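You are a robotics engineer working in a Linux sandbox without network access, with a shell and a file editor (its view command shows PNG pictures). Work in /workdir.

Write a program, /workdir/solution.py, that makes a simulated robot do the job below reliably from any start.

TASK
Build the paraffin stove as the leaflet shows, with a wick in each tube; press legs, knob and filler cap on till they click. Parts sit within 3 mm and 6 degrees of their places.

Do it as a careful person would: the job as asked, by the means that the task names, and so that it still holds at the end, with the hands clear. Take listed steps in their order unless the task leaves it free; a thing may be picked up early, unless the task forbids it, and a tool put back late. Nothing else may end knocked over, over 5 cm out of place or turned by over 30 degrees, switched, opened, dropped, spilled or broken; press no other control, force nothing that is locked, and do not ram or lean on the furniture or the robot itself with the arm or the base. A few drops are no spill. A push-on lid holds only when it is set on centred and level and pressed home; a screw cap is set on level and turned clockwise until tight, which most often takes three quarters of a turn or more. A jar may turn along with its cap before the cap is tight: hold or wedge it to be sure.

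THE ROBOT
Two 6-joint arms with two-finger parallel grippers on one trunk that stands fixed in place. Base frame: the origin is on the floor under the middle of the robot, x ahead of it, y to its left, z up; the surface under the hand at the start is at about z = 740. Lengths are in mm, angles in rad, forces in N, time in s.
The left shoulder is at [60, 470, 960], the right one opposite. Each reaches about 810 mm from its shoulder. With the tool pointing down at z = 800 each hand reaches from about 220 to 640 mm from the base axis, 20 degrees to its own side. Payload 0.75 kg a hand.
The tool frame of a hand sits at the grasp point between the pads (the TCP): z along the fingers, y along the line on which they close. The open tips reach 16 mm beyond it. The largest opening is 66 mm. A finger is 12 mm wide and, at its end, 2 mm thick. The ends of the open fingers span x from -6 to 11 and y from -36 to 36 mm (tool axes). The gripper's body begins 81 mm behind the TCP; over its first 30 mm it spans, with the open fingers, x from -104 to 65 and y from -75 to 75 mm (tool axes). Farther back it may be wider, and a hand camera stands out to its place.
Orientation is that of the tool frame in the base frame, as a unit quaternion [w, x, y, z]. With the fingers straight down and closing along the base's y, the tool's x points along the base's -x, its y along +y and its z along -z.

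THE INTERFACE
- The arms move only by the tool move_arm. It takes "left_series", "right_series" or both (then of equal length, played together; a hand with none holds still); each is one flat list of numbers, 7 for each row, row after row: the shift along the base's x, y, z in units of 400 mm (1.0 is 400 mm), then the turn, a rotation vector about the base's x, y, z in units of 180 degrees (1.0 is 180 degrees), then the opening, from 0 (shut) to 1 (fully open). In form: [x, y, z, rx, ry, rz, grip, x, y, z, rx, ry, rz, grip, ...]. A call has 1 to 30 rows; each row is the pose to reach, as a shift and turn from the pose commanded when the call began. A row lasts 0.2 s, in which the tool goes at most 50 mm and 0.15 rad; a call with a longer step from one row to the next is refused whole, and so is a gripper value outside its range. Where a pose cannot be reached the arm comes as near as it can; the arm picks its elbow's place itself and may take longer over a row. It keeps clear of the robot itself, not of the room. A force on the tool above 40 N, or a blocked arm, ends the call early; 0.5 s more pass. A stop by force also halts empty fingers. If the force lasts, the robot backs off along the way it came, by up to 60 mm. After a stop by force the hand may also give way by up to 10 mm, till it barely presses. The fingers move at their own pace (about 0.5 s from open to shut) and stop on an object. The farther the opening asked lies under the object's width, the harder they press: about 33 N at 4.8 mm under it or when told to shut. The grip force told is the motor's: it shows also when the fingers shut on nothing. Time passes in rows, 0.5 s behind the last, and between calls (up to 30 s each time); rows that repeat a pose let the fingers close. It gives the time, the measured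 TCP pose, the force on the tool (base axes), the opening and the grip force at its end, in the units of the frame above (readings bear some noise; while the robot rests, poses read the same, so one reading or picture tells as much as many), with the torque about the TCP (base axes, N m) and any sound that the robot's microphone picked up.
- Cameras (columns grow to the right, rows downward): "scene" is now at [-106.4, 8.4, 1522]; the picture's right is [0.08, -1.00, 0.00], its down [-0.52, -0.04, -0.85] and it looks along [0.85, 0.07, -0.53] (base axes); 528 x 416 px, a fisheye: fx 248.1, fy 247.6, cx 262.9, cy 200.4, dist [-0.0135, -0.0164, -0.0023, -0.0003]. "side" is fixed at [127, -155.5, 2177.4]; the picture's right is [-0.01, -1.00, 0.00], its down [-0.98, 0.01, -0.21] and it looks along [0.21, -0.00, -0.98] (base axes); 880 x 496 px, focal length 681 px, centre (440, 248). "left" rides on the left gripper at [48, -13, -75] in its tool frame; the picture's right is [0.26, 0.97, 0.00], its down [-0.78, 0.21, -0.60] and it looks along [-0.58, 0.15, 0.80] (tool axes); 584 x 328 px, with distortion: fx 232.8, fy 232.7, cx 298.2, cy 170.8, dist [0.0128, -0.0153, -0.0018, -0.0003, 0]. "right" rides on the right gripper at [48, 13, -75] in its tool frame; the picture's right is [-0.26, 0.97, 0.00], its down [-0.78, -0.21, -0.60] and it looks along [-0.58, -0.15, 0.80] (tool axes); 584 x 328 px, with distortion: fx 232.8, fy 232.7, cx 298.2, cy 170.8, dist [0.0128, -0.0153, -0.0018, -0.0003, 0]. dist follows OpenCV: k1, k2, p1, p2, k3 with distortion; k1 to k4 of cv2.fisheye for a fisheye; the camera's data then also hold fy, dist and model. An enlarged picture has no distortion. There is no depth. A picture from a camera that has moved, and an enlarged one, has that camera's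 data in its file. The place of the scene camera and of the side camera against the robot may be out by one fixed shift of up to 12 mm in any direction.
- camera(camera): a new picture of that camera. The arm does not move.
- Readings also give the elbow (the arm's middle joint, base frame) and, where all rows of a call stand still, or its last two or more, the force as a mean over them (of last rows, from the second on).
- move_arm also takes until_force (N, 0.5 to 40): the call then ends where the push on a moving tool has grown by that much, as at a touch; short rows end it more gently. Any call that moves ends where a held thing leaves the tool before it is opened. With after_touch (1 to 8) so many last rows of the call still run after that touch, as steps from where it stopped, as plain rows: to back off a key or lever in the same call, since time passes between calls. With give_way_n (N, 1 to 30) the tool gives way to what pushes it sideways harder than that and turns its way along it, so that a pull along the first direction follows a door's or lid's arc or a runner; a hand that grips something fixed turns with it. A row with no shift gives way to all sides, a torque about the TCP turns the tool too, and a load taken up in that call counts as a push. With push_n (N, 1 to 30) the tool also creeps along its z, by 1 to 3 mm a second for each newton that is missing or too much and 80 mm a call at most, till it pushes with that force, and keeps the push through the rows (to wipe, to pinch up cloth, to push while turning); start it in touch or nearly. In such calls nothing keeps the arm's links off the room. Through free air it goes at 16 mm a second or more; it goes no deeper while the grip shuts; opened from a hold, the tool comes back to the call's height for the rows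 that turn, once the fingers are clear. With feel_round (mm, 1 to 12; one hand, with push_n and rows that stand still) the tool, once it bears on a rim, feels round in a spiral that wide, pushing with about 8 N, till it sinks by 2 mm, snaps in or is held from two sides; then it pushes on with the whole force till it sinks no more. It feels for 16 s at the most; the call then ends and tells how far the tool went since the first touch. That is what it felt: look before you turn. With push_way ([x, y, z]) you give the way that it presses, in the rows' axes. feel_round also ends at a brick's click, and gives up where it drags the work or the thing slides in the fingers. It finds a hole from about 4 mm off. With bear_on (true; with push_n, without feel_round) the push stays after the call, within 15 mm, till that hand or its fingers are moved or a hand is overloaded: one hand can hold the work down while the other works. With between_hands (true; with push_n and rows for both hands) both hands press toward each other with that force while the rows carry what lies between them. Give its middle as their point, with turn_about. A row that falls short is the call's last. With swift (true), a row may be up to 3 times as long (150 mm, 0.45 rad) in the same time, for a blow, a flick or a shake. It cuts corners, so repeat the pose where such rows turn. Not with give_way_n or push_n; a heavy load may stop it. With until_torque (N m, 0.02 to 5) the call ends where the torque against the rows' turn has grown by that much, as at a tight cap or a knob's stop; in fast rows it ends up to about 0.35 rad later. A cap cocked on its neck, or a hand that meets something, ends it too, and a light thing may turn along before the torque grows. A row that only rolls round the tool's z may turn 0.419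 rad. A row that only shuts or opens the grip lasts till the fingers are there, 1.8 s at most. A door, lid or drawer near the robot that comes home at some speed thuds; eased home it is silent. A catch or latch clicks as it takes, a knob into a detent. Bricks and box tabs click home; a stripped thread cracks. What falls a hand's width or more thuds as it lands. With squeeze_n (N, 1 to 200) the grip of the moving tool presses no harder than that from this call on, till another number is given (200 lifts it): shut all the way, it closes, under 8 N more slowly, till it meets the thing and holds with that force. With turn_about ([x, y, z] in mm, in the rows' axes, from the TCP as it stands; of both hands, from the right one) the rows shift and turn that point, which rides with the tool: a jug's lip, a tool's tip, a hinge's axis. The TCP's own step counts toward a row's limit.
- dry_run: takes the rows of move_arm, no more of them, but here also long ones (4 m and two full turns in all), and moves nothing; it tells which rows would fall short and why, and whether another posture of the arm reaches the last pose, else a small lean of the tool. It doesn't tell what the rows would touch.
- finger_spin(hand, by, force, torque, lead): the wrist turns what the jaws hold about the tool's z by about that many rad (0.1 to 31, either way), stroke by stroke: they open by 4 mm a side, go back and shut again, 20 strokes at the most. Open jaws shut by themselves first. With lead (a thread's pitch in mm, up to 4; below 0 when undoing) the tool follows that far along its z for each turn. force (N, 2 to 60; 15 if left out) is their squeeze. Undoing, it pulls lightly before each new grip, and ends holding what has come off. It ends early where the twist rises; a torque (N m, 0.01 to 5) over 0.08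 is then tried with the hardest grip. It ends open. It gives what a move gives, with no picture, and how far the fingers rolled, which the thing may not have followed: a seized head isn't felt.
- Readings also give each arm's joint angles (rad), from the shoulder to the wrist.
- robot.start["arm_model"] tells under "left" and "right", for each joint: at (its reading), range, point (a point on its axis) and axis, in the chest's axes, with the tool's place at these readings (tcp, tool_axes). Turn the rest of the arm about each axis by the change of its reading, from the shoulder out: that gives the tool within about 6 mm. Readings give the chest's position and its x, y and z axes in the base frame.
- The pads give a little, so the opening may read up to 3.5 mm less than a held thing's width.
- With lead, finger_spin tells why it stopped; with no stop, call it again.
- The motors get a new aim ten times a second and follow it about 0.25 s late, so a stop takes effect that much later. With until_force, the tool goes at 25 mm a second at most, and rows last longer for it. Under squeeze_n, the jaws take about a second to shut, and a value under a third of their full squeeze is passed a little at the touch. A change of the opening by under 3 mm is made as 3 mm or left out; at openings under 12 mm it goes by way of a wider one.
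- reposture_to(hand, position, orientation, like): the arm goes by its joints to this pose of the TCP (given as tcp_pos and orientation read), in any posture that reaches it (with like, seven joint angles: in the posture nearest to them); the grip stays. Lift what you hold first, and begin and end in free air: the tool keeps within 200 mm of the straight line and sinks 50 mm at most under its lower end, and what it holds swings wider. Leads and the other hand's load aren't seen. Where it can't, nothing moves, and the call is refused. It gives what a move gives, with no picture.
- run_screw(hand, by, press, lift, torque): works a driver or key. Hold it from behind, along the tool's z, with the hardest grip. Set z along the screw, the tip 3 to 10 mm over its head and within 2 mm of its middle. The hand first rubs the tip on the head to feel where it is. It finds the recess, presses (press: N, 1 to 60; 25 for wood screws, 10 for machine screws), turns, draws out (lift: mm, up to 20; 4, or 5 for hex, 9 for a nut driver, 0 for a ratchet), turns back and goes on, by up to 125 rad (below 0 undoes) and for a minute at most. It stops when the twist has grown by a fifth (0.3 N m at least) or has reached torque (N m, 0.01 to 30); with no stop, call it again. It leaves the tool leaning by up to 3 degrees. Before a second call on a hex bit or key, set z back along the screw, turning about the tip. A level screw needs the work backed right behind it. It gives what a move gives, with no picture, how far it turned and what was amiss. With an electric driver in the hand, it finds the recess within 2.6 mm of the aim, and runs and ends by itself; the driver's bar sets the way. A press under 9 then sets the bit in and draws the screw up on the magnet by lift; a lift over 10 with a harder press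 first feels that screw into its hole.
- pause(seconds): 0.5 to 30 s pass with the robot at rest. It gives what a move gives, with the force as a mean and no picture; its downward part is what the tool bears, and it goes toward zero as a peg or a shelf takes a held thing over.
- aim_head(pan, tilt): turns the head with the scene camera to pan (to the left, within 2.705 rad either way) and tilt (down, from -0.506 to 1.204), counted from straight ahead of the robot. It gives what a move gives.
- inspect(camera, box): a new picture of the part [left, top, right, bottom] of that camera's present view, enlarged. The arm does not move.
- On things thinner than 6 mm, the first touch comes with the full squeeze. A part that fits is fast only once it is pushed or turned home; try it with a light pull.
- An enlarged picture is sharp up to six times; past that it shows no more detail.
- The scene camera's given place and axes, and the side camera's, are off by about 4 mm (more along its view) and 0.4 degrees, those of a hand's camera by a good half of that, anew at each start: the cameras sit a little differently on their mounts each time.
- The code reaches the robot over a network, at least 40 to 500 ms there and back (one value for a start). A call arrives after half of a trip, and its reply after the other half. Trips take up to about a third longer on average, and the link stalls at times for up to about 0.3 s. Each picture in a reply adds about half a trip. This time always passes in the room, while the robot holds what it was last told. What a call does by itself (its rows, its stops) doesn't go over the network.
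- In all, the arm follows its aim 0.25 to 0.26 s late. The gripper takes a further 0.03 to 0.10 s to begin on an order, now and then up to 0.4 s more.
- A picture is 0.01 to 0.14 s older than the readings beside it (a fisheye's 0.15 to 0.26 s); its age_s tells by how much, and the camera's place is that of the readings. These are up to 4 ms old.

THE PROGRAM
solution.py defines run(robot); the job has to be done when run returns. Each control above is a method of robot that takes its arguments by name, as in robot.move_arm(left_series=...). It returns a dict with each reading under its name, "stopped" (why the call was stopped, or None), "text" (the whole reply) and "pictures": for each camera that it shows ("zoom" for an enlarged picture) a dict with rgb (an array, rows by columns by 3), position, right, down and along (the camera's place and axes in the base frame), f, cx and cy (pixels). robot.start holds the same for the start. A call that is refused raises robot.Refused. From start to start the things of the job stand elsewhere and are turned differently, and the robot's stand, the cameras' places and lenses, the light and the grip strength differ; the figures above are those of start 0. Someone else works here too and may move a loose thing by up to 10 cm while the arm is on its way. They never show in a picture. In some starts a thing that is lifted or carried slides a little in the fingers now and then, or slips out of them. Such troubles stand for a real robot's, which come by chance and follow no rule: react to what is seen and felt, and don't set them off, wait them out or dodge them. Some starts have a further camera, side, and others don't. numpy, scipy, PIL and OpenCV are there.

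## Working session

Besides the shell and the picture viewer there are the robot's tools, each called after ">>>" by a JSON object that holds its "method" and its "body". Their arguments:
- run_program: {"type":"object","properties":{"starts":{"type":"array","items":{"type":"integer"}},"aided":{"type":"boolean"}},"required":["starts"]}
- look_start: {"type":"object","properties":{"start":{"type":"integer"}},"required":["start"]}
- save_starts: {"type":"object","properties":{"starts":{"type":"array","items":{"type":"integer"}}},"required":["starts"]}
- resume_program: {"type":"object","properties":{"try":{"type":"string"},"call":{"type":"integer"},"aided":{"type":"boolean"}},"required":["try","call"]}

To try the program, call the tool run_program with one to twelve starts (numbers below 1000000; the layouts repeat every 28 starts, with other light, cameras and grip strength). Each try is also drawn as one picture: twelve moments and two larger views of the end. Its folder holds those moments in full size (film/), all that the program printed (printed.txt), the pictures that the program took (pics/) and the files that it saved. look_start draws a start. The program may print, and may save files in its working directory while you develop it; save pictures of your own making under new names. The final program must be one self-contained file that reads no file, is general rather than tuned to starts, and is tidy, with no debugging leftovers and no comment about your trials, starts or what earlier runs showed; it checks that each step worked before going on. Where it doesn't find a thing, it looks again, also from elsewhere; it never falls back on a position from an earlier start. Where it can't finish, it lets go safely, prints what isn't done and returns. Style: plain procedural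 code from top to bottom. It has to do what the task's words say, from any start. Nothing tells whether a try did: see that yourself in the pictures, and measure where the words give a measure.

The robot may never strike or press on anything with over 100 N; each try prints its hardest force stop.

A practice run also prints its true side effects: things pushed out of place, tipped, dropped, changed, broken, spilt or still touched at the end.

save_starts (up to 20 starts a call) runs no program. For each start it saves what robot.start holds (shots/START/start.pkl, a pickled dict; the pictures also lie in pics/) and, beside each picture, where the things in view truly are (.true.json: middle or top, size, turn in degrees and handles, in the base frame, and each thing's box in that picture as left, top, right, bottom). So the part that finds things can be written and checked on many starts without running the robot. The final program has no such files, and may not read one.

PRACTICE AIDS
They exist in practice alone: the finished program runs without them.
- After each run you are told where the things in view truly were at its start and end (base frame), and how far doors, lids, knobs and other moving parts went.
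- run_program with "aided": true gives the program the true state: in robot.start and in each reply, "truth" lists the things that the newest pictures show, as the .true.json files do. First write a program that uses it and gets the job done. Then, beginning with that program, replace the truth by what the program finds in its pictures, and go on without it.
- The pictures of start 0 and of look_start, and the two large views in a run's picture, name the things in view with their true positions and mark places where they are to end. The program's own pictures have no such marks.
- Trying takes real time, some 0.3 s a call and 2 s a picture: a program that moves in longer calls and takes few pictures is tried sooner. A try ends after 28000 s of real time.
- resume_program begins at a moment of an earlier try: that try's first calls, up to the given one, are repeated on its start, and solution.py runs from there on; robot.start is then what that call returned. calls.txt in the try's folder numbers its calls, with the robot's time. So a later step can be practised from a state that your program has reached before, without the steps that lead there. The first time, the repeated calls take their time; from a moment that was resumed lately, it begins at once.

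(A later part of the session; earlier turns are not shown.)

```bash
cd /workdir; cat src/h_work.py
```

```text
# ---------------------------------------------------------------- picking up

def doubt_about(thing, pose):
    """How far a thing that stands or lies about may be from this pose."""
    shape, first_look = thing.shape, thing.tumbled and not thing.examined
    if thing.arm or shape is STAND and thing.last is not None:
        return slack(4, 3)
    if shape is STAND:
        return slack([4, 4, 1.5], [0.7, 0.7, 2])
    if shape in SLENDER and pose[2, 2] > 0.97:
        return slack([3.5, 3.5, 1], 0.01) + slack(0.01, [1.5, 1.5, 0.01], pose[:3, 3])
    tilt = 14 if shape in SMALL else 9 if first_look else 5
    return slack([6, 6, 5] if first_look else [4, 4, 2], 0.01) + slack(0.01, [tilt, tilt, 0.01], axes=pose[:3, :3])


def tumbles(thing):
    """The poses that a part may have, about the same middle, if it has fallen over."""
    shape = thing.shape
    if shape is STAND or shape in SLENDER or thing.examined or thing.arm or not thing.tumbled:
        return []
    ways = stances(shape) + [way @ flip(shape) for way in [thing.pose] + lying(shape) if shape not in REVERSIBLE]
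    return [shift(carry(thing.pose - way, shape.middle)) @ way for way in ways]


def refit(thing, pics):
    """Corrects the place of a thing that stands or lies about; tells whether the pictures show it."""
    shape, others = thing.shape, screens(thing)
    fits = [fit(shape, pose, doubt_about(thing, pose), pics, others) for pose in [thing.pose] + tumbles(thing)]
    seen = max(fits, key=lambda s: s.score * s.count / (s.count + 8))
    if seen.score < (0.55 if shape is KNOB else 0.42) or seen.count < 20:
        return False
    if shape is LEG and thing.tumbled and not thing.examined:
        doubt = slack([0.7, 0.7, 4], 0.3, axes=seen.pose[:3, :3])
        ends = [fit(LEG_ENDS, pose, doubt, pics, others) for pose in (seen.pose, seen.pose @ flip(LEG))]
        seen = max(ends, key=lambda s: s.score + 0.1 * s.pose[2, 2])
    thing.pose = seen.pose
    if thing.arm:
        thing.hold = inv(tool_pose(thing.arm)) @ seen.pose
    return True


def examine(thing):
    """Looks closely at a thing, and from another side if it is not made out."""
    target, others = carry(thing.pose, thing.shape.middle), screens(thing)
    marks = carry(thing.pose, thing.shape.beads)
    reach = 125 + 1.5 * max(thing.shape.radius, thing.shape.height / 2)
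    views = []
    for _ in range(2):
        options = []
        for arm in WORLD.arms:
            for q in lookouts(arm, target, (reach, reach + 110), (0, 50 * DEG), count=600)[:40]:
                eye = (tool_pose(arm, q) @ arm.mount)[:3, 3]
                merit = (-3 * blocked(marks, eye, others).mean() - norm(eye - target) / 300 - 0.08 * norm(q - arm.q)
                         + sum(2 * min(norm(unit(eye - target) - view), 0.6) for view in views))
                options.append((merit, arm, q, unit(eye - target)))
        if not options:
            break
        _, arm, q, view = max(options, key=lambda o: o[0])
        open_wide(arm)
        travel(arm, q)
        steady(arm)
        views.append(view)
        thing.examined = refit(thing, [zoom(arm, marks, 14)])
        if thing.examined:
            return
    lose(thing, 'is no longer where it was')


def make_room(arm, postures):
    """Takes the other arm away if it stands near any of these postures."""
    if apart(arm, *arm_balls(arm, postures, load=load_of(arm))).min() < 45:
        park(other(arm))


def pick_up(plan):
    """Closes in on the part, looking twice, and lifts it off the board or out of the other hand."""
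    thing, arm, giver = plan.thing, plan.arm, plan.thing.arm
    planned = pose_of(thing)
    grasp = inv(planned) @ tool_pose(arm, plan.pick[2])
    if not giver:
        make_room(arm, plan.pick)
    travel(arm, plan.pick[0])
    set_grip(arm, plan.opening)
    pics, arm.retreat = [], tool_pose(arm)
    for back in (25, 0):
        thing.pose = pose_of(thing)
        marks = carry(thing.pose, thing.shape.beads)
        pics.append(zoom(arm, marks[norm(marks - carry(thing.pose, grasp[:3, 3])) < 150], 12))
        pics[-1].doubt = 0.25
        if not refit(thing, pics):
            if giver:
                raise Trouble(f'the {thing.name} cannot be made out in the other hand')
            lose(thing, 'is no longer where it was')
        change = gap(thing.pose, planned, grasp[:3, 3])
        tight = clearance(arm, solve(arm, thing.pose @ grasp), room(thing), alone=True) < -2.5
        if norm(change[:3]) > 10 or norm(change[3:]) > 12 * DEG or tight:
            raise Trouble(f'the {thing.name} lies otherwise than it seemed')
        miss = go(arm, thing.pose @ grasp @ shift(0, 0, -back), 3. if back else 1.5, free=back > 0)
    if miss > 4 or not max(plan.width - 5, 1) < set_grip(arm, 0) < plan.width + 3 + 0.25 * plan.skew:
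        set_grip(arm, plan.opening)
        raise Trouble(f'the fingers missed the {thing.name}')
    off_centre = carry(inv(tool_pose(arm)) @ thing.pose @ grasp, PAD) - PAD
    thing.home = None if giver else thing.pose
    thing.hold, thing.arm = shift(off_centre * [1, 0, 1]) @ inv(plan.grip), arm
    arm.load, arm.bearing, WORLD.worker = thing, True, arm
    arm.retreat = None if giver else pick_stroke(tool_pose(arm), thing.shape)[4]
    withdraw(arm)
    if giver:
        release(giver)
        park(giver)


def hand_over(thing, seat):
    """Passes the held part to the other hand."""
    posture = plan_meeting(thing, seat)
    park(other(thing.arm))
    travel(thing.arm, posture)
    steady(thing.arm)
    plan = plan_transfer(thing, seat)
    if plan is None:
        raise Trouble(f'the {thing.name} cannot be handed over')
    pick_up(plan)


# ---------------------------------------------------------------- watching a part go in

def register(pic):
    """Corrects a picture's place by the stove in it, so that what it shows is measured against the stove."""
    shape, pose, others = stove(), WORLD.tank.pose, screens(*WORLD.built)
    pic.doubt = 0.
    for doubt in slack(1.2 if pic.arm else 2.5, 0.35), slack(5, 1.2):
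        seen = fit(shape, pose, doubt, [pic], others)
        if seen.score > 0.4 and seen.count > 30:
            pic.fix, pic.doubt = pose @ inv(seen.pose), 0.15
            return True
    return False


def stove_view():
    corners = carry(WORLD.tank.pose, [[x, y, z] for x in (-100, 100) for y in (-100, 100) for z in (30, 200)])
    return zoom(None, corners, 10)


def align_scene():
    """Sets the scene camera's place right by the tank, so that it shows from now on whether the stove has moved."""
    pic = stove_view()
    if register(pic):
        WORLD.scene_fix = pic.fix @ WORLD.scene_fix


def follow_stove():
    """Checks by the scene camera that the stove still stands where it did."""
    pic, pose = stove_view(), WORLD.tank.pose
    pic.doubt = 0.1
    for doubt in slack([1.5, 1.5, 0.01], [0.01, 0.01, 0.6]), slack([7, 7, 0.01], [0.01, 0.01, 3]):
        seen = fit(stove(), pose, doubt, [pic], screens(*WORLD.built))
        if seen.count < 120:
            return
        if seen.score > 0.42:
            return move_stove(seen.pose)
    WORLD.doubtful = True
    raise Trouble('the stove is no longer where it was')


def seat_marks(thing, seat):
    """The foot of the part, and the mouth that it has to enter."""
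    foot = thing.shape.beads[thing.shape.beads[:, 2] < 1] * [1.05, 1.05, 1]
    return np.vstack([carry(pose_of(thing), foot + 2 * UP), carry(seat, foot + (thing.shape.craft.entry + 1) * UP)])


def shown_share(marks, camera, others, balls):
    eye, ahead = camera[:3, 3], unit(carry(inv(camera), marks))
    return 1 - (blocked(marks, eye, others) | shaded(marks, eye, *balls) | (np.abs(ahead[:, 1]) > 0.55)).mean()


def stance_now():
    return [(a, a.q, a.width) for a in WORLD.arms]


def watch_from(arm, thing, marks, postures, eyes):
    """Sets the free arm's camera where it sees the marks well, across the views so far, and out of the way."""
    others, target, carrier = screens(thing), marks.mean(0), other(arm)
    reach = 150 + 0.9 * thing.shape.radius
    options = lookouts(arm, target, (reach, reach + 150), (35 * DEG, 85 * DEG), count=2500, spare=40)
    options = np.vstack([arm.q, options[:150]])
    balls = arm_balls(arm, options)
    options = options[np.min([apart(arm, *balls, q) for q in postures], 0) > 45]
    hand, merits = arm_balls(carrier, carrier.q), []
    flat = np.array([1, 1, 0.15 if thing.shape in SLENDER else 0.7])
    for q in options:
        camera = tool_pose(arm, q) @ arm.mount
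        view = unit(target - camera[:3, 3])
        across = min([norm(np.cross(unit((target - e) * flat), unit(view * flat))) for e in eyes] + [0.75])
        merits.append(4 * shown_share(marks, camera, others, hand) + 3 * across - abs(view[2] + 0.45)
                      - abs(norm(target - camera[:3, 3]) - reach) / 250 - max(stretch(q) - 555, 0) / 40
                      - 9 * (view @ camera[:3, :3] @ [0, -0.25, 0.97] < 0.965)
                      - 0.1 * norm(q - arm.q) + 0.35 * np.array_equal(q, arm.q))
    for best in [options[i] for i in np.argsort(merits)[::-1][:4] if merits[i] > 0.5]:
        if np.array_equal(best, arm.q):
            return True
        if route(arm, best):
            travel(arm, best)
            set_grip(arm, 66) if arm.grip < 1 else steady(arm)
            return True
    return False


def stove_picture(arm, thing, marks):
    """A picture of the part and its surroundings on the stove, if the stove is recognised in it."""
    pic = zoom(arm, marks, max(42 - thing.shape.radius, 18))
    return [pic] if register(pic) else []


def foot_doubt(seen, shape):
    lever = seen.pose[:3, 3] - carry(seen.pose, shape.middle)
    foot = np.c_[np.eye(3), np.cross(lever, np.eye(3))]
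    return np.sqrt(np.linalg.eigvalsh((foot @ seen.cover @ foot.T)[:2, :2]).max())


def measure(thing, seat, postures):
    """Finds how the held part hangs in the fingers and against the stove, by views from several sides; by more of
    them once the part has missed its seat."""
    arm, shape, tool, pose = thing.arm, thing.shape, tool_pose(thing.arm), pose_of(thing)
    marks, others, balls = seat_marks(thing, seat), screens(thing), robot_balls(stance_now())
    body = carry(pose, shape.beads[shape.beads[:, 2] < 95])
    pics, found = [], None
    if shown_share(marks, camera_pose(WORLD.scene), others, balls) > 0.4:
        pics += stove_picture(None, thing, np.vstack([marks, body]))
    if shown_share(body, tool @ arm.mount, others, balls) > 0.3 and (not pics or shape.radius > 20):
        pics += stove_picture(arm, thing, np.vstack([marks, body]))
    for look in range(3):
        if watch_from(other(arm), thing, marks, postures, [camera_pose(p)[:3, 3] for p in pics if p.arm or not look]):
            for pic in stove_picture(other(arm), thing, np.vstack([marks, body])):
                drift = tool_pose(arm) @ inv(tool)
                pic.fix = inv(drift) @ pic.fix
                pics.append(pic)
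        for wide in (1, 3) if pics else ():
            doubt = slack(1, 0.3) + slack(wide * np.array([1.5, 0.5, 1.5]), wide * np.array([2, 3.5, 2]),
                                          carry(tool, PAD), tool[:3, :3])
            seen = fit(shape, pose, doubt, pics, others)
            if seen.score > (0.42 if found is None or wide == 1 else found.score + 0.04) and seen.count > 25:
                found = seen
            if seen.score > 0.6:
                break
        if found and foot_doubt(found, shape) < 0.7 and (look or not thing.missed):
            break
    if found is None and not pics:
        WORLD.doubtful = True
        raise Trouble('the stove is no longer where it was')
    if found is None:
        raise Trouble(f'the {thing.name} cannot be made out in the fingers')
    thing.hold = inv(tool) @ found.pose


def aligned(thing, seat):
    """The tool's pose that has the held part in its seat, with the least turn from where it is now."""
    return nearest_seat(thing, seat) @ inv(thing.hold)


def nearest_seat(thing, seat):
    pose = pose_of(thing)
    if thing.shape is STAND:
        return min(seat @ thing.shape.craft.turns, key=lambda T: norm(gap(T, pose)[3:]))
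    goal = swing(pose[:3, 2], seat[:3, 2], np.zeros(3)) @ pose
    goal[:3, 3] = seat[:3, 3]
    return goal


def height_over(thing, seat):
    return (pose_of(thing) - seat)[2, 3]


def align(thing, seat, hover, postures):
    """Holds the part straight over its seat, as the cameras confirm."""
    arm, craft = thing.arm, thing.shape.craft
    for _ in range(4):
        go(arm, shift(hover * UP) @ aligned(thing, seat), 3., thing.hold[:3, 3])
        measure(thing, seat, postures)
        low = solve(arm, shift(craft.short * UP) @ aligned(thing, seat))
        if clearance(arm, low, room(thing), alone=True) < -1 or not reachable(low, -0.08):
            raise Trouble(f'the {thing.name} has shifted in the fingers')
        miss = gap(shift(hover * UP) @ aligned(thing, seat), tool_pose(arm), thing.hold[:3, 3])
        if norm(miss[:2]) < 6 and norm(miss[3:]) < 6 * DEG:
            return
    raise Trouble(f'the {thing.name} does not come over its seat')


def enter(thing, seat):
    """Lets the part's foot into the mouth of its seat; if it sits on the rim, it is rubbed about a little."""
    arm, craft = thing.arm, thing.shape.craft
    foot = thing.hold[:3, 3]
    go(arm, shift((craft.entry + 5) * UP) @ aligned(thing, seat), 1.2, foot)
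    deep = shift((craft.entry - 8) * UP) @ aligned(thing, seat)
    for aside in [np.zeros(3)] + [polar(r, a + r) for r in (1.5, 3) for a in np.arange(4) * np.pi / 2]:
        glide(arm, shift(aside) @ deep, 3, free=False)
        if height_over(thing, seat) < craft.entry - 3.5:
            return True
    return False


def press(arm, thing, home, forces):
    """Pushes straight down towards the tool pose at which the part is home, ever harder, till it clicks."""
    for force in forces:
        if thing.fast:
            break
        q = solve(arm, shift(max((tool_pose(arm) - home)[2, 3] - 3, 0) * UP) @ home)
        way = -np.sign(jacobian(arm, q, PAD)[2]) * [0, 1, 1, 0, 1, 0]
        if play(arm, [aim_for(arm, q, 0.6 * way) + strain_for(arm, q, PAD, -force * UP)] * 4)['stopped']:
            break
    steady(arm)
    return thing.fast


def let_go(arm):
    thing, arm.load = arm.load, None
    if thing.arm is arm:
        thing.pose, thing.arm = pose_of(thing), None
    set_grip(arm, arm.width + 11)


def release(arm):
    """Opens the fingers and draws the hand back."""
    let_go(arm)
    arm.retreat = tool_pose(arm) @ shift(0, 0, -55)
    withdraw(arm)


def tamp(thing, seat):
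    """Lets go of a small part that sits on its seat, and presses on its top with the shut fingers."""
    arm, shape, held = thing.arm, thing.shape, aligned(thing, seat)
    tips = carry(inv(thing.hold), FINGERS[:, :3])
    rise = shape.height - (tips[:, 2] - FINGERS[:, 3])[norm(tips[:, :2]) < 0.7 * shape.radius].min()
    above = shift((rise + 8) * UP) @ held
    let_go(arm)
    go(arm, above, 1.5, free=False)
    arm.retreat = above @ shift(0, 0, -40)
    if set_grip(arm, 0) < 3:
        go(arm, above, 1.2)
        glide(arm, shift(rise * UP) @ held, 3, free=False)
        press(arm, thing, shift(rise * UP) @ held, FORCES)
        glide(arm, above, 5, free=False)
    withdraw(arm)


def put_in(thing, seat, postures):
    """Carries the held part to its seat and fits it there."""
    arm, craft = thing.arm, thing.shape.craft
    make_room(arm, postures)
    travel(arm, postures[0])
    for hover in craft.hovers + craft.hovers[-1:]:
        align(thing, seat, hover, postures)
        if hover > craft.hovers[-1]:
            continue
        arm.retreat = shift(hover * UP) @ aligned(thing, seat)
        if enter(thing, seat) or thing.fast:
            arm.bearing = False
            glide(arm, shift((craft.short - 2) * UP) @ aligned(thing, seat), 6, free=False)
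            if not craft.forces or press(arm, thing, aligned(thing, seat), craft.forces):
                return release(arm)
            if thing.shape in SMALL:
                return tamp(thing, seat)
        thing.missed = True
    raise Trouble(f'the {thing.name} does not go home')


def set_down(thing, seat):
    """Sets the held part down on the board, where it can best be taken on to the seat."""
    arm, plan = thing.arm, plan_stopover(thing, seat)
    if plan is None:
        raise Trouble(f'there is no place for the {thing.name}')
    make_room(arm, plan.postures)
    travel(arm, plan.postures[0])
    go(arm, shift(8 * UP) @ aligned(thing, plan.place), 2.)
    arm.bearing = False
    glide(arm, shift(-2 * UP) @ aligned(thing, plan.place), 3, free=False)
    release(arm)
    thing.pose = nearest_seat(thing, plan.place)


def in_place(thing, seat):
    """A part can stand proud of its seat, but hardly sink below it."""
    miss = gap(thing.pose, nearest_seat(thing, seat), thing.shape.middle)
    return norm(miss[:3] * [1, 1, 0.8 if miss[2] > 0 else 0.35]) < 2.7 and norm(miss[3:]) < 4 * DEG


def seated(thing, seat):
    """Looks at the part that was let go, from elsewhere too if in doubt; tells whether it sits in its place."""
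    shape, others, balls = thing.shape, screens(thing), robot_balls(stance_now())
    guess, watcher = nearest_seat(thing, seat), other(WORLD.worker)
    marks = carry(guess, shape.beads)
    marks = marks[~blocked(marks, marks.mean(0) + 500 * UP, others)]
    pics, found = [], False
    for arm in watcher, WORLD.worker, None:
        camera = tool_pose(arm) @ arm.mount if arm else camera_pose(WORLD.scene)
        if len(pics) < 2 and shown_share(marks, camera, others, balls) > 0.3:
            pics += stove_picture(arm, thing, marks)
    for look in range(3):
        if look and watch_from(watcher, thing, marks, [WORLD.worker.q], [camera_pose(p)[:3, 3] for p in pics]):
            pics += stove_picture(watcher, thing, marks)
        for doubt in (slack([1, 1, 3], [1.5, 1.5, 0.5]), slack([3, 3, 8], [5, 5, 1])) if pics else ():
            seen = fit(shape, guess, doubt, pics, others)
            if seen.score > 0.42:
                thing.pose, found = seen.pose, True
                break
        if found and (look or in_place(thing, seat)):
            return in_place(thing, seat)
    lose(thing, 'is not seen in its place')
```

```bash
cd /workdir; cat src/d_motion.py; cat dev/drops.py; cat dev/common.py; cat build.sh
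```

```text
# ---------------------------------------------------------------- moving

DRAG = ([0, 0, 3.5, 0], [-2, -21, 4, 16], [-2, -5, 5, 5], [0, 0, 5, 1], [0, -2, 5, 0], [0, 0, 6, 0])
DRAG_DOUBT = ([2, 0, 2, 0], [3, 9, 3, 5], [3, 4, 3, 3], [2, 3, 4, 2], [2, 3, 2, 2], [2, 0, 4, 0])


def settle_reading(arm, q, T, turn_noise, joint_noise=20.):
    """Joint angles that agree best with the angles q and the tool pose T (noise in mrad)."""
    weight = np.array([10.] * 3 + [1000 / turn_noise] * 3)
    A = np.vstack([jacobian(arm, q) * weight[:, None], np.eye(6) * 1000 / joint_noise])
    best = q
    for _ in range(2):
        miss = np.r_[gap(T, links(arm, best)[2]) * weight, (q - best) * 1000 / joint_noise]
        best = best + np.linalg.lstsq(A, miss, rcond=None)[0]
    return best


def read_pose(reply, side):
    T = shift(reply[side + '_tcp_pos'])
    T[:3, :3] = Rotation.from_quat(np.roll(reply[side + '_orientation'], -1)).as_matrix()
    return T


def take(reply):
    """Notes what a reply tells about the arms."""
    for arm in WORLD.arms:
        q = np.array(reply[arm.side + '_joint angles'])[JOINTS] * arm.signs
        arm.q = settle_reading(arm, q, read_pose(reply, arm.side), 1.1, 0.6)
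        arm.width = float(reply[arm.side + '_grip_width'])
    return listen(reply)


def listen(reply):
    """A click tells that the press-on part in work is fast; from then on it must not be pulled."""
    heard = ' '.join(line for line in reply.get('text', '').splitlines() if line.startswith('heard'))
    if WORLD.current and WORLD.current.shape.craft.forces and ('snap' in heard or 'click' in heard):
        WORLD.current.fast = True
    return reply


def make_arm(side, start):
    hand = 1 if side == 'left' else -1
    told = start['arm_model'][side]
    tool = shift(start[side + '_tcp_pos'])
    tool[:3, :3] = Rotation.from_matrix(np.transpose(told['tool_axes'])).as_matrix()
    mount = inv(tool) @ picture_pose(start['pictures'][side])
    arm = Record(side=side, signs=np.array([-hand, 1, 1, -hand, 1, -hand]), base=np.eye(4), offset=np.zeros(6),
                 shoulder=np.array(told['point'][1]) + np.round(start['chest position']), given_mount=mount,
                 mount=mount, width=66., grip=1., load=None, bearing=False, calibrated=False, retreat=None,
                 rest=np.array([-0.1 * hand, -0.5, 1.9, 0, 1.2, 0]))
    arm.q = np.array(told['at'])[JOINTS] * arm.signs
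    arm.aim = arm.q
    arm.drag = np.array(DRAG, float)
    arm.drag_cover = np.array([np.diag(np.square(doubt)) for doubt in DRAG_DOUBT], float)
    return arm


def other(arm):
    return WORLD.arms[arm is WORLD.arms[0]]


def drag_terms(arm, q, way):
    """A joint rests off its aim by a sag and, along the way it came, by friction; both grow with its load."""
    _, fore, tool = links(arm, q + 1e-4 * np.eye(7, 6, -1))
    height = 0.8 * fore[:, 2, 3] + 0.9 * carry(tool, -HAND * UP)[:, 2] + 0.6 * carry(tool, -120 * UP)[:, 2]
    load = (height[0] - height[1:]) * 1e4 / [1, 900, 450, 48, 48, 1]
    return np.stack([np.ones(6), load, way, way * np.abs(load)], 1)


def strain_for(arm, q, point, force):
    """How far the aims must lead for the point (tool frame) to push with this force."""
    return jacobian(arm, q, point)[:3].T @ force / 1000 / STIFFNESS


def aim_for(arm, q, way=np.zeros(6)):
    aim = q + (drag_terms(arm, q, way) * arm.drag).sum(1) / 1000
    if arm.load and arm.bearing:
        aim += strain_for(arm, q, carry(arm.load.hold, arm.load.shape.middle), arm.load.shape.craft.weight * UP)
    return aim


def learn_drag(arm, before, goal, way):
    """Corrects sag and friction by where the joints came to rest."""
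    terms, miss = drag_terms(arm, goal, way), (goal - arm.q) * 1000
    wander = 0.05 + min(3, 6 * np.abs(goal - before).max())
    for j in np.nonzero(np.abs(way) > 0.99)[0]:
        cover = arm.drag_cover[j] + np.diag([wander, 0, wander, 0])
        gain = cover @ terms[j] / (terms[j] @ cover @ terms[j] + (1, 2, 2, 40, 12, 40)[j])
        arm.drag[j] += gain * np.clip(miss[j], -12, 12)
        arm.drag[j, 2:] = np.maximum(arm.drag[j, 2:], 0)
        arm.drag_cover[j] = cover - np.outer(gain, terms[j] @ cover)


def reposture(arm, aim):
    T = links(arm, aim)[2]
    like = np.insert(aim * arm.signs, 2, 0.)
    reply = take(WORLD.robot.reposture_to(hand=arm.side, position=T[:3, 3].tolist(), like=like.tolist(),
                                          orientation=np.roll(Rotation.from_matrix(T[:3, :3]).as_quat(), 1).tolist()))
    arm.aim = None if reply['stopped'] else aim
    return reply


def play(arm, aims):
    """Sends joint aims as rows. After a stop the last commanded pose is unknown and is first set anew."""
    if arm.aim is None:
        reposture(arm, aim_for(arm, arm.q))
    if arm.aim is None:
        raise Trouble(f'the {arm.side} arm is held fast')
    steps = [arm.aim]
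    for aim in aims:
        way = gap(links(arm, aim)[2], links(arm, steps[-1])[2])
        steps += list(np.linspace(steps[-1], aim, int(max(norm(way[:3]) / 35, norm(way[3:]) / 0.11)) + 2)[1:])
    poses = links(arm, np.array(steps[:31]))[2]
    rows = [np.r_[gap(T, poses[0]) / ([400] * 3 + [np.pi] * 3), arm.grip] for T in poses[1:]]
    reply = take(WORLD.robot.move_arm(**{arm.side + '_series': np.ravel(rows).tolist()}))
    arm.aim = None if reply['stopped'] or 'out of reach' in reply['text'] else steps[len(rows)]
    check_load(arm)
    return play(arm, steps[31:]) if steps[31:] and arm.aim is not None else reply


def check_load(arm):
    if arm.load and arm.width < 0.6:
        lose(arm.load, 'has slipped out of the fingers')


def lose(thing, how):
    """Forgets where a thing is; one that slips out right over the place it came from is first looked for there."""
    pose, home, thing.home = pose_of(thing), thing.home if thing.arm else None, None
    thing.last = carry(pose, thing.shape.middle)
    if thing.arm:
        thing.arm.load, thing.tumbled = None, True
    else:
        thing.not_at.append(thing.last)
    thing.pose = home if home is not None and norm((pose - home)[:2, 3]) < 25 else None
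    thing.arm, thing.examined = None, False
    raise Trouble(f'the {thing.name} {how}')


def straight(A, B, steps):
    way = gap(B, A)
    return np.array([twist(way * (i + 1) / steps, A[:3, 3]) @ A for i in range(steps)])


def glide(arm, goal, pace=18., free=True):
    """Moves the tool straight to the goal, so many mm a row, and makes up for the joints' friction."""
    before, here = arm.q, tool_pose(arm)
    way = gap(goal, here)
    steps = int(np.clip(max(norm(way[:3]) / pace, norm(way[3:]) / 0.07) + 1, 1, 25))
    path = solve(arm, straight(here, goal, steps))
    moves = np.diff(np.vstack([before, path]), axis=0)
    if np.abs(moves).max() > 0.3 or not reachable(path, -0.08).all():
        raise Trouble(f'the {arm.side} arm cannot follow the way')
    ways = np.clip(moves * steps / 0.0007, -1, 1)
    aims = [aim_for(arm, q, w) for q, w in zip(path, ways)]
    reply = play(arm, aims + [aims[-1], aim_for(arm, path[-1])])
    if free and not reply['stopped']:
        learn_drag(arm, before, path[-1], ways[-1])
    return reply


def go(arm, goal, within, point=PAD, free=True):
    """Moves straight till the point, given in the tool frame, is where it should be; its height matters less."""
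    stops = 0
    for _ in range(5 if free else 3):
        miss = gap(goal, tool_pose(arm), point)
        if norm(miss[:3] * [1, 1, 0.5]) < within and norm(miss[3:]) < 0.015 * within or stops > 1:
            break
        stops += bool(glide(arm, goal, 18 if free else 7, free)['stopped'])
    return norm(gap(goal, tool_pose(arm), point)[:3])


def set_grip(arm, width):
    """Opens the fingers to so many mm; 0 shuts them hard."""
    arm.grip = float(np.clip(width / 66, 0, 1))
    play(arm, [aim_for(arm, arm.q)] * 5)
    return arm.width


def open_wide(arm):
    if arm.grip < 1 and clearance(arm, arm.q, room(), width=66) > 5:
        set_grip(arm, 66)


def withdraw(arm):
    """Takes the hand straight back out of a tight spot."""
    goal, arm.retreat = arm.retreat, None
    if goal is not None:
        glide(arm, goal, 10, free=False)


def clearance(arm, q, solids, load=None, width=None, alone=False):
    """The least distance of the arm and its load from the room, its own base and the other arm."""
    centres, radii = arm_balls(arm, q, width, load)
    centres, radii = centres[..., :-3, :], radii[:-3]
    least = (distance(centres, solids) - radii).min(-1)
    hand = slice(len(FINGERS) + len(GRIPPER) + 2)
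    least = np.minimum(least, (norm(centres[..., hand, :2] - arm.shoulder[:2]) - radii[hand]).min(-1) - 70)
    least = np.minimum(least, np.minimum(720 - np.abs(centres[..., 1]).max(-1), centres[..., hand, 0].min(-1) - 60))
    return least if alone else np.minimum(least, apart(arm, centres, radii) - 20)


def apart(arm, centres, radii, their_q=None):
    theirs, their_radii = arm_balls(other(arm), other(arm).q if their_q is None else their_q)
    squares = (centres ** 2).sum(-1)[..., None] + (theirs ** 2).sum(-1) - 2 * centres @ theirs.T
    return (np.sqrt(np.maximum(squares, 0)) - their_radii - radii[:, None]).min((-1, -2))


def load_of(arm):
    return carry(arm.load.hold, arm.load.shape.beads) if arm.load else None


def detours(arm, ends, count):
    """Random postures above the two ends of a way, and above its middle."""
    moves = shift(RNG.uniform([-90, -60, 20], [30, 60, 240], (count, 3)))
    raised = [solve(arm, moves @ tool_pose(arm, q), np.sign(q[4] + arm.offset[4])) for q in ends]
    between = ends[0] + RNG.uniform(-0.2, 1.2, (2 * count, 1)).clip(0, 1) * (ends[1] - ends[0])
    between += RNG.normal(size=(2 * count, 6)) * RNG.uniform(0, 0.5, (2 * count, 1))
    between[:, 1] -= RNG.uniform(0.05, 0.9, 2 * count)
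    postures = np.vstack(raised + [between])
    return postures[reachable(postures) & (stretch(postures) < max(565, *stretch(ends)))]


def route(arm, goal):
    """Postures that lead to the goal well clear of the room, the other arm and the board: straight there, or by one
    or two detours. Only near its ends may the way come closer."""
    solids, load = room(arm.load), load_of(arm)
    ends = np.array([arm.q, goal])

    def margins(path):
        centres, radii = arm_balls(arm, path, load=load)
        height = (centres[..., 2] - radii)[:, radii < 40].min(-1) - WORLD.board.pose[2, 3]
        between = apart(arm, centres[:, :-3], radii[:-3]) - 20
        return np.c_[clearance(arm, path, solids, load, alone=True), between, height]

    def roomy(path):
        growth = slope * norm((path[:, None] - ends) * LEVERS)[..., None]
        return (margins(path) > np.minimum([wanted, wanted, 115], (spare + growth).min(1))).all(1)

    def clear(a, b):
        path = np.linspace(a, b, int(norm((b - a) * LEVERS) / 25) + 3)
        return roomy(path[1::4]).all() and roomy(path).all()

    spare, usual = margins(ends) - 3, 35 if arm.calibrated else 70
    for wanted, slope in (usual, 0.22), (usual, 0.15), (usual - 14, 0.15):
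        if clear(*ends):
            return [goal]
        vias = detours(arm, ends, 40)
        outs, ins = [], []
        for via in sorted(vias[roomy(vias)], key=lambda q: norm((q - ends) * LEVERS).sum()):
            out, back = clear(ends[0], via), clear(via, goal)
            if out and back:
                return [via, goal]
            outs, ins = outs + [via] * bool(out), ins + [via] * bool(back)
        pairs = [(a, b) for a in outs for b in ins]
        for i in RNG.permutation(len(pairs))[:80]:
            if clear(*pairs[i]):
                return [*pairs[i], goal]
    return None


def travel(arm, goal):
    """Takes the arm to a posture by its joints; the other arm makes way if need be."""
    corners = route(arm, goal)
    if corners is None and not other(arm).load and norm(other(arm).q - other(arm).rest) > 0.3:
        park(other(arm), insist=False)
        corners = route(arm, goal)
    if corners is None:
        raise Trouble(f'the {arm.side} arm finds no clear way')
    for corner in corners:
        hops = int(np.abs((corner - arm.q) * [1, 1, 1, .6, .8, .4]).max() / 0.9) + 1
        for q in np.linspace(arm.q, corner, hops + 1)[1:]:
            hop(arm, q)


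def hop(arm, q, splits=2):
    """One move by the joints. In a stretched arm friction alone can pass for a force; there it goes on slowly."""
    for _ in range(4):
        try:
            stopped = reposture(arm, aim_for(arm, q, 0.8 * np.clip((q - arm.q) / 0.02, -1, 1)))['stopped']
        except WORLD.robot.Refused:
            if not splits:
                raise Trouble(f'the {arm.side} arm refuses its way')
            hop(arm, (arm.q + q) / 2, splits - 1)
            return hop(arm, q, splits - 1)
        check_load(arm)
        if np.abs(arm.q - q).max() < (0.12 if stopped else 0.4):
            return
        if stretch(arm.q) < 500 or not creep(arm, q):
            break
    raise Trouble(f'the {arm.side} arm was held up')


def creep(arm, q):
    """Goes slowly some way towards a posture, as far as the wrist stays bent; tells whether the arm got on."""
    start, length = arm.q, norm((q - arm.q) * LEVERS)
    path = start + np.outer(np.minimum(np.arange(1, 25) * 8 / length, 1), q - start)
    path = path[np.minimum.accumulate(path[:, 4] * np.sign(start[4])) > 0.12]
    if len(path):
        play(arm, [aim_for(arm, p, np.clip((q - start) / 0.02, -1, 1)) for p in path])
    return not len(path) or norm((arm.q - start) * LEVERS) > min(25, length / 2)


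def steady(arm):
    """Takes the strain off the joints, so that they stop creeping."""
    play(arm, [aim_for(arm, arm.q)] * 2)


def park(arm, insist=True):
    if norm(arm.q - arm.rest) > 0.15 and (insist or route(arm, arm.rest)):
        travel(arm, arm.rest)


def heading(azimuth, tilt, roll=0.):
    """Axes whose z leans from straight down towards the azimuth."""
    return spin(2, azimuth) @ spin(1, np.pi - np.asarray(tilt)) @ spin(2, roll)


def lookouts(arm, target, reach, tilts, azimuths=(-np.pi, np.pi), count=1500, spare=35):
    """Free postures in which the hand's camera looks at the target from the given distances and directions."""
    turn = heading(RNG.uniform(*azimuths, count), RNG.uniform(*tilts, count), RNG.uniform(-np.pi, np.pi, count))
    cameras = shift(target) @ turn @ shift(0, 0, -RNG.uniform(*reach, count)) @ spin(0, -0.25)
    q = np.vstack([solve(arm, cameras @ inv(arm.mount), bend) for bend in (1, -1)])
    q = q[reachable(q, 0.05) & (np.abs(q[:, 3]) < 2.0)][:400]
    return q[clearance(arm, q, room(arm.load), load_of(arm)) > spare] if len(q) else q


# practice only: opens the fingers during a carry to stand for a slip
DROP = Record(rng=None, todo={}, seen=set())
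_hop = hop
def hop(arm, q, splits=2):
    t = arm.load; step = len(WORLD.built)
    if t is not None and DROP.todo.get(step) is not None:
        goal = tool_pose(arm, q)[:3, 3]; length = norm(goal - tool_pose(arm)[:3, 3])
        if DROP.todo[step] > length:
            DROP.todo[step] -= length
            if norm((goal - WORLD.tank.pose[:3, 3])[:2]) < 130 and step < 18 and step + 1 not in DROP.todo: DROP.todo[step + 1] = DROP.rng.uniform(20, 250)
        else:
            share = min(DROP.todo.pop(step) / length, 1)
            _hop(arm, arm.q + share * (q - arm.q))
            say('DROP', t.name, carry(inv(WORLD.tank.pose) @ pose_of(t), t.shape.middle).round())
            arm.load = None; set_grip(arm, arm.width + 8); arm.load = t; set_grip(arm, 0)
    return _hop(arm, q, splits)
def run(robot):
    DROP.rng = np.random.default_rng(int(abs(robot.start['left_tcp_pos'][0] * 1000 + robot.start['right_tcp_pos'][1] * 70)))
    for step in (DROP.rng.choice([1, 2, 3, 5, 7, 9]), DROP.rng.choice([11, 12, 13, 14, 15, 16, 17])): DROP.todo[int(step)] = DROP.rng.uniform(20, 300)
    guarded(_run, robot)
def named(n): return [t for t in WORLD.things if t.name == n]
def resume(path, robot):
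    load_state(path, robot); take(robot.start)
    if not WORLD.built: WORLD.built = [WORLD.tank]
    for t in WORLD.things:
        if not isinstance(vars(t).get('failures'), int): t.failures = 0
        vars(t).setdefault('examined', False); vars(t).setdefault('missed', False); vars(t).setdefault('home', None); vars(t).setdefault('detours', 0); vars(t).setdefault('not_at', []); t.last = None if np.ndim(vars(t).get('last')) != 1 else t.last; vars(t).setdefault('fast', False); vars(t).setdefault('tumbled', t.shape is KNOB)
    for p in [WORLD.scene] + [a.whole for a in WORLD.arms]: vars(p).setdefault('fix', np.eye(4))
    for a in WORLD.arms: vars(a).setdefault('bearing', False); vars(a).setdefault('retreat', None)
def traced(name, show):
    f = globals()[name]
    def g(*a, **k):
        r = f(*a, **k); say(name, *show(r, *a, **k)); return r
    globals()[name] = g
def _rel(t, seat):
    R = inv(seat) @ pose_of(t); return R[:3, 3], R[:2, 2] / DEG
def _F(arm): return DBG.last.get(arm.side + '_wrist_force')
traced('measure', lambda r, t, seat, p: _rel(t, seat))
traced('enter', lambda r, t, seat: (r, *_rel(t, seat), _F(t.arm)))
traced('press', lambda r, arm, t, home, forces: (r, len(forces), gap(tool_pose(arm), home, PAD)[:3]))
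traced('tamp', lambda r, t, seat: (t.fast,))
traced('seated', lambda r, t, seat: (r, t.name, *_rel(t, seat)))
traced('set_down', lambda r, t, place: (t.name, t.pose[:3, 3], t.pose[:3, 2]))
traced('search', lambda r, t, *a: (t.name, *((carry(t.pose, t.shape.middle).round(), t.pose[:3, 2]) if r else ('not found',))))
traced('pick_up', lambda r, p: (p.thing.name, p.arm.side, f'{p.merit:.1f} t{np.arccos(-p.grip[2,2])/DEG:.0f}{"u" if p.grip[2,0]>0 else "d"} h{carry(p.grip, PAD)[2]:.0f}', 'width', p.arm.width, _F(p.arm)))
_install = install
def install(name, nominal):
    _install(name, nominal); say('=== DONE', name, len(WORLD.built) - 1, 'time', DBG.now, 'real', _time.time() - DBG.t0); save_state(f's{len(WORLD.built) - 1}_{DBG.calls}')
_run = run
_glide = glide
def glide(arm, goal, pace=18., free=True):
    q0, drag, n0 = arm.q, arm.drag.copy(), DBG.calls; r = _glide(arm, goal, pace, free)
    DBG.glides.append(dict(call=DBG.calls, side=arm.side, q0=q0, goal=solve(arm, goal), q=arm.q, drag=drag, free=free, pace=pace, miss=gap(tool_pose(arm), goal, PAD), load=arm.load.name if arm.load else None,
                           by=_sys._getframe(1).f_code.co_name + '<' + _sys._getframe(2).f_code.co_name, way=gap(goal, tool_pose(arm, q0), PAD)))
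    return r
#!/bin/bash
cd /workdir; cat src/[a-z]_*.py src/dbg.py > lib.py
[ -n "$1" ] && cat lib.py dev/common.py $1 > solution.py
python3 -c "import ast;ast.parse(open('solution.py').read())"
```

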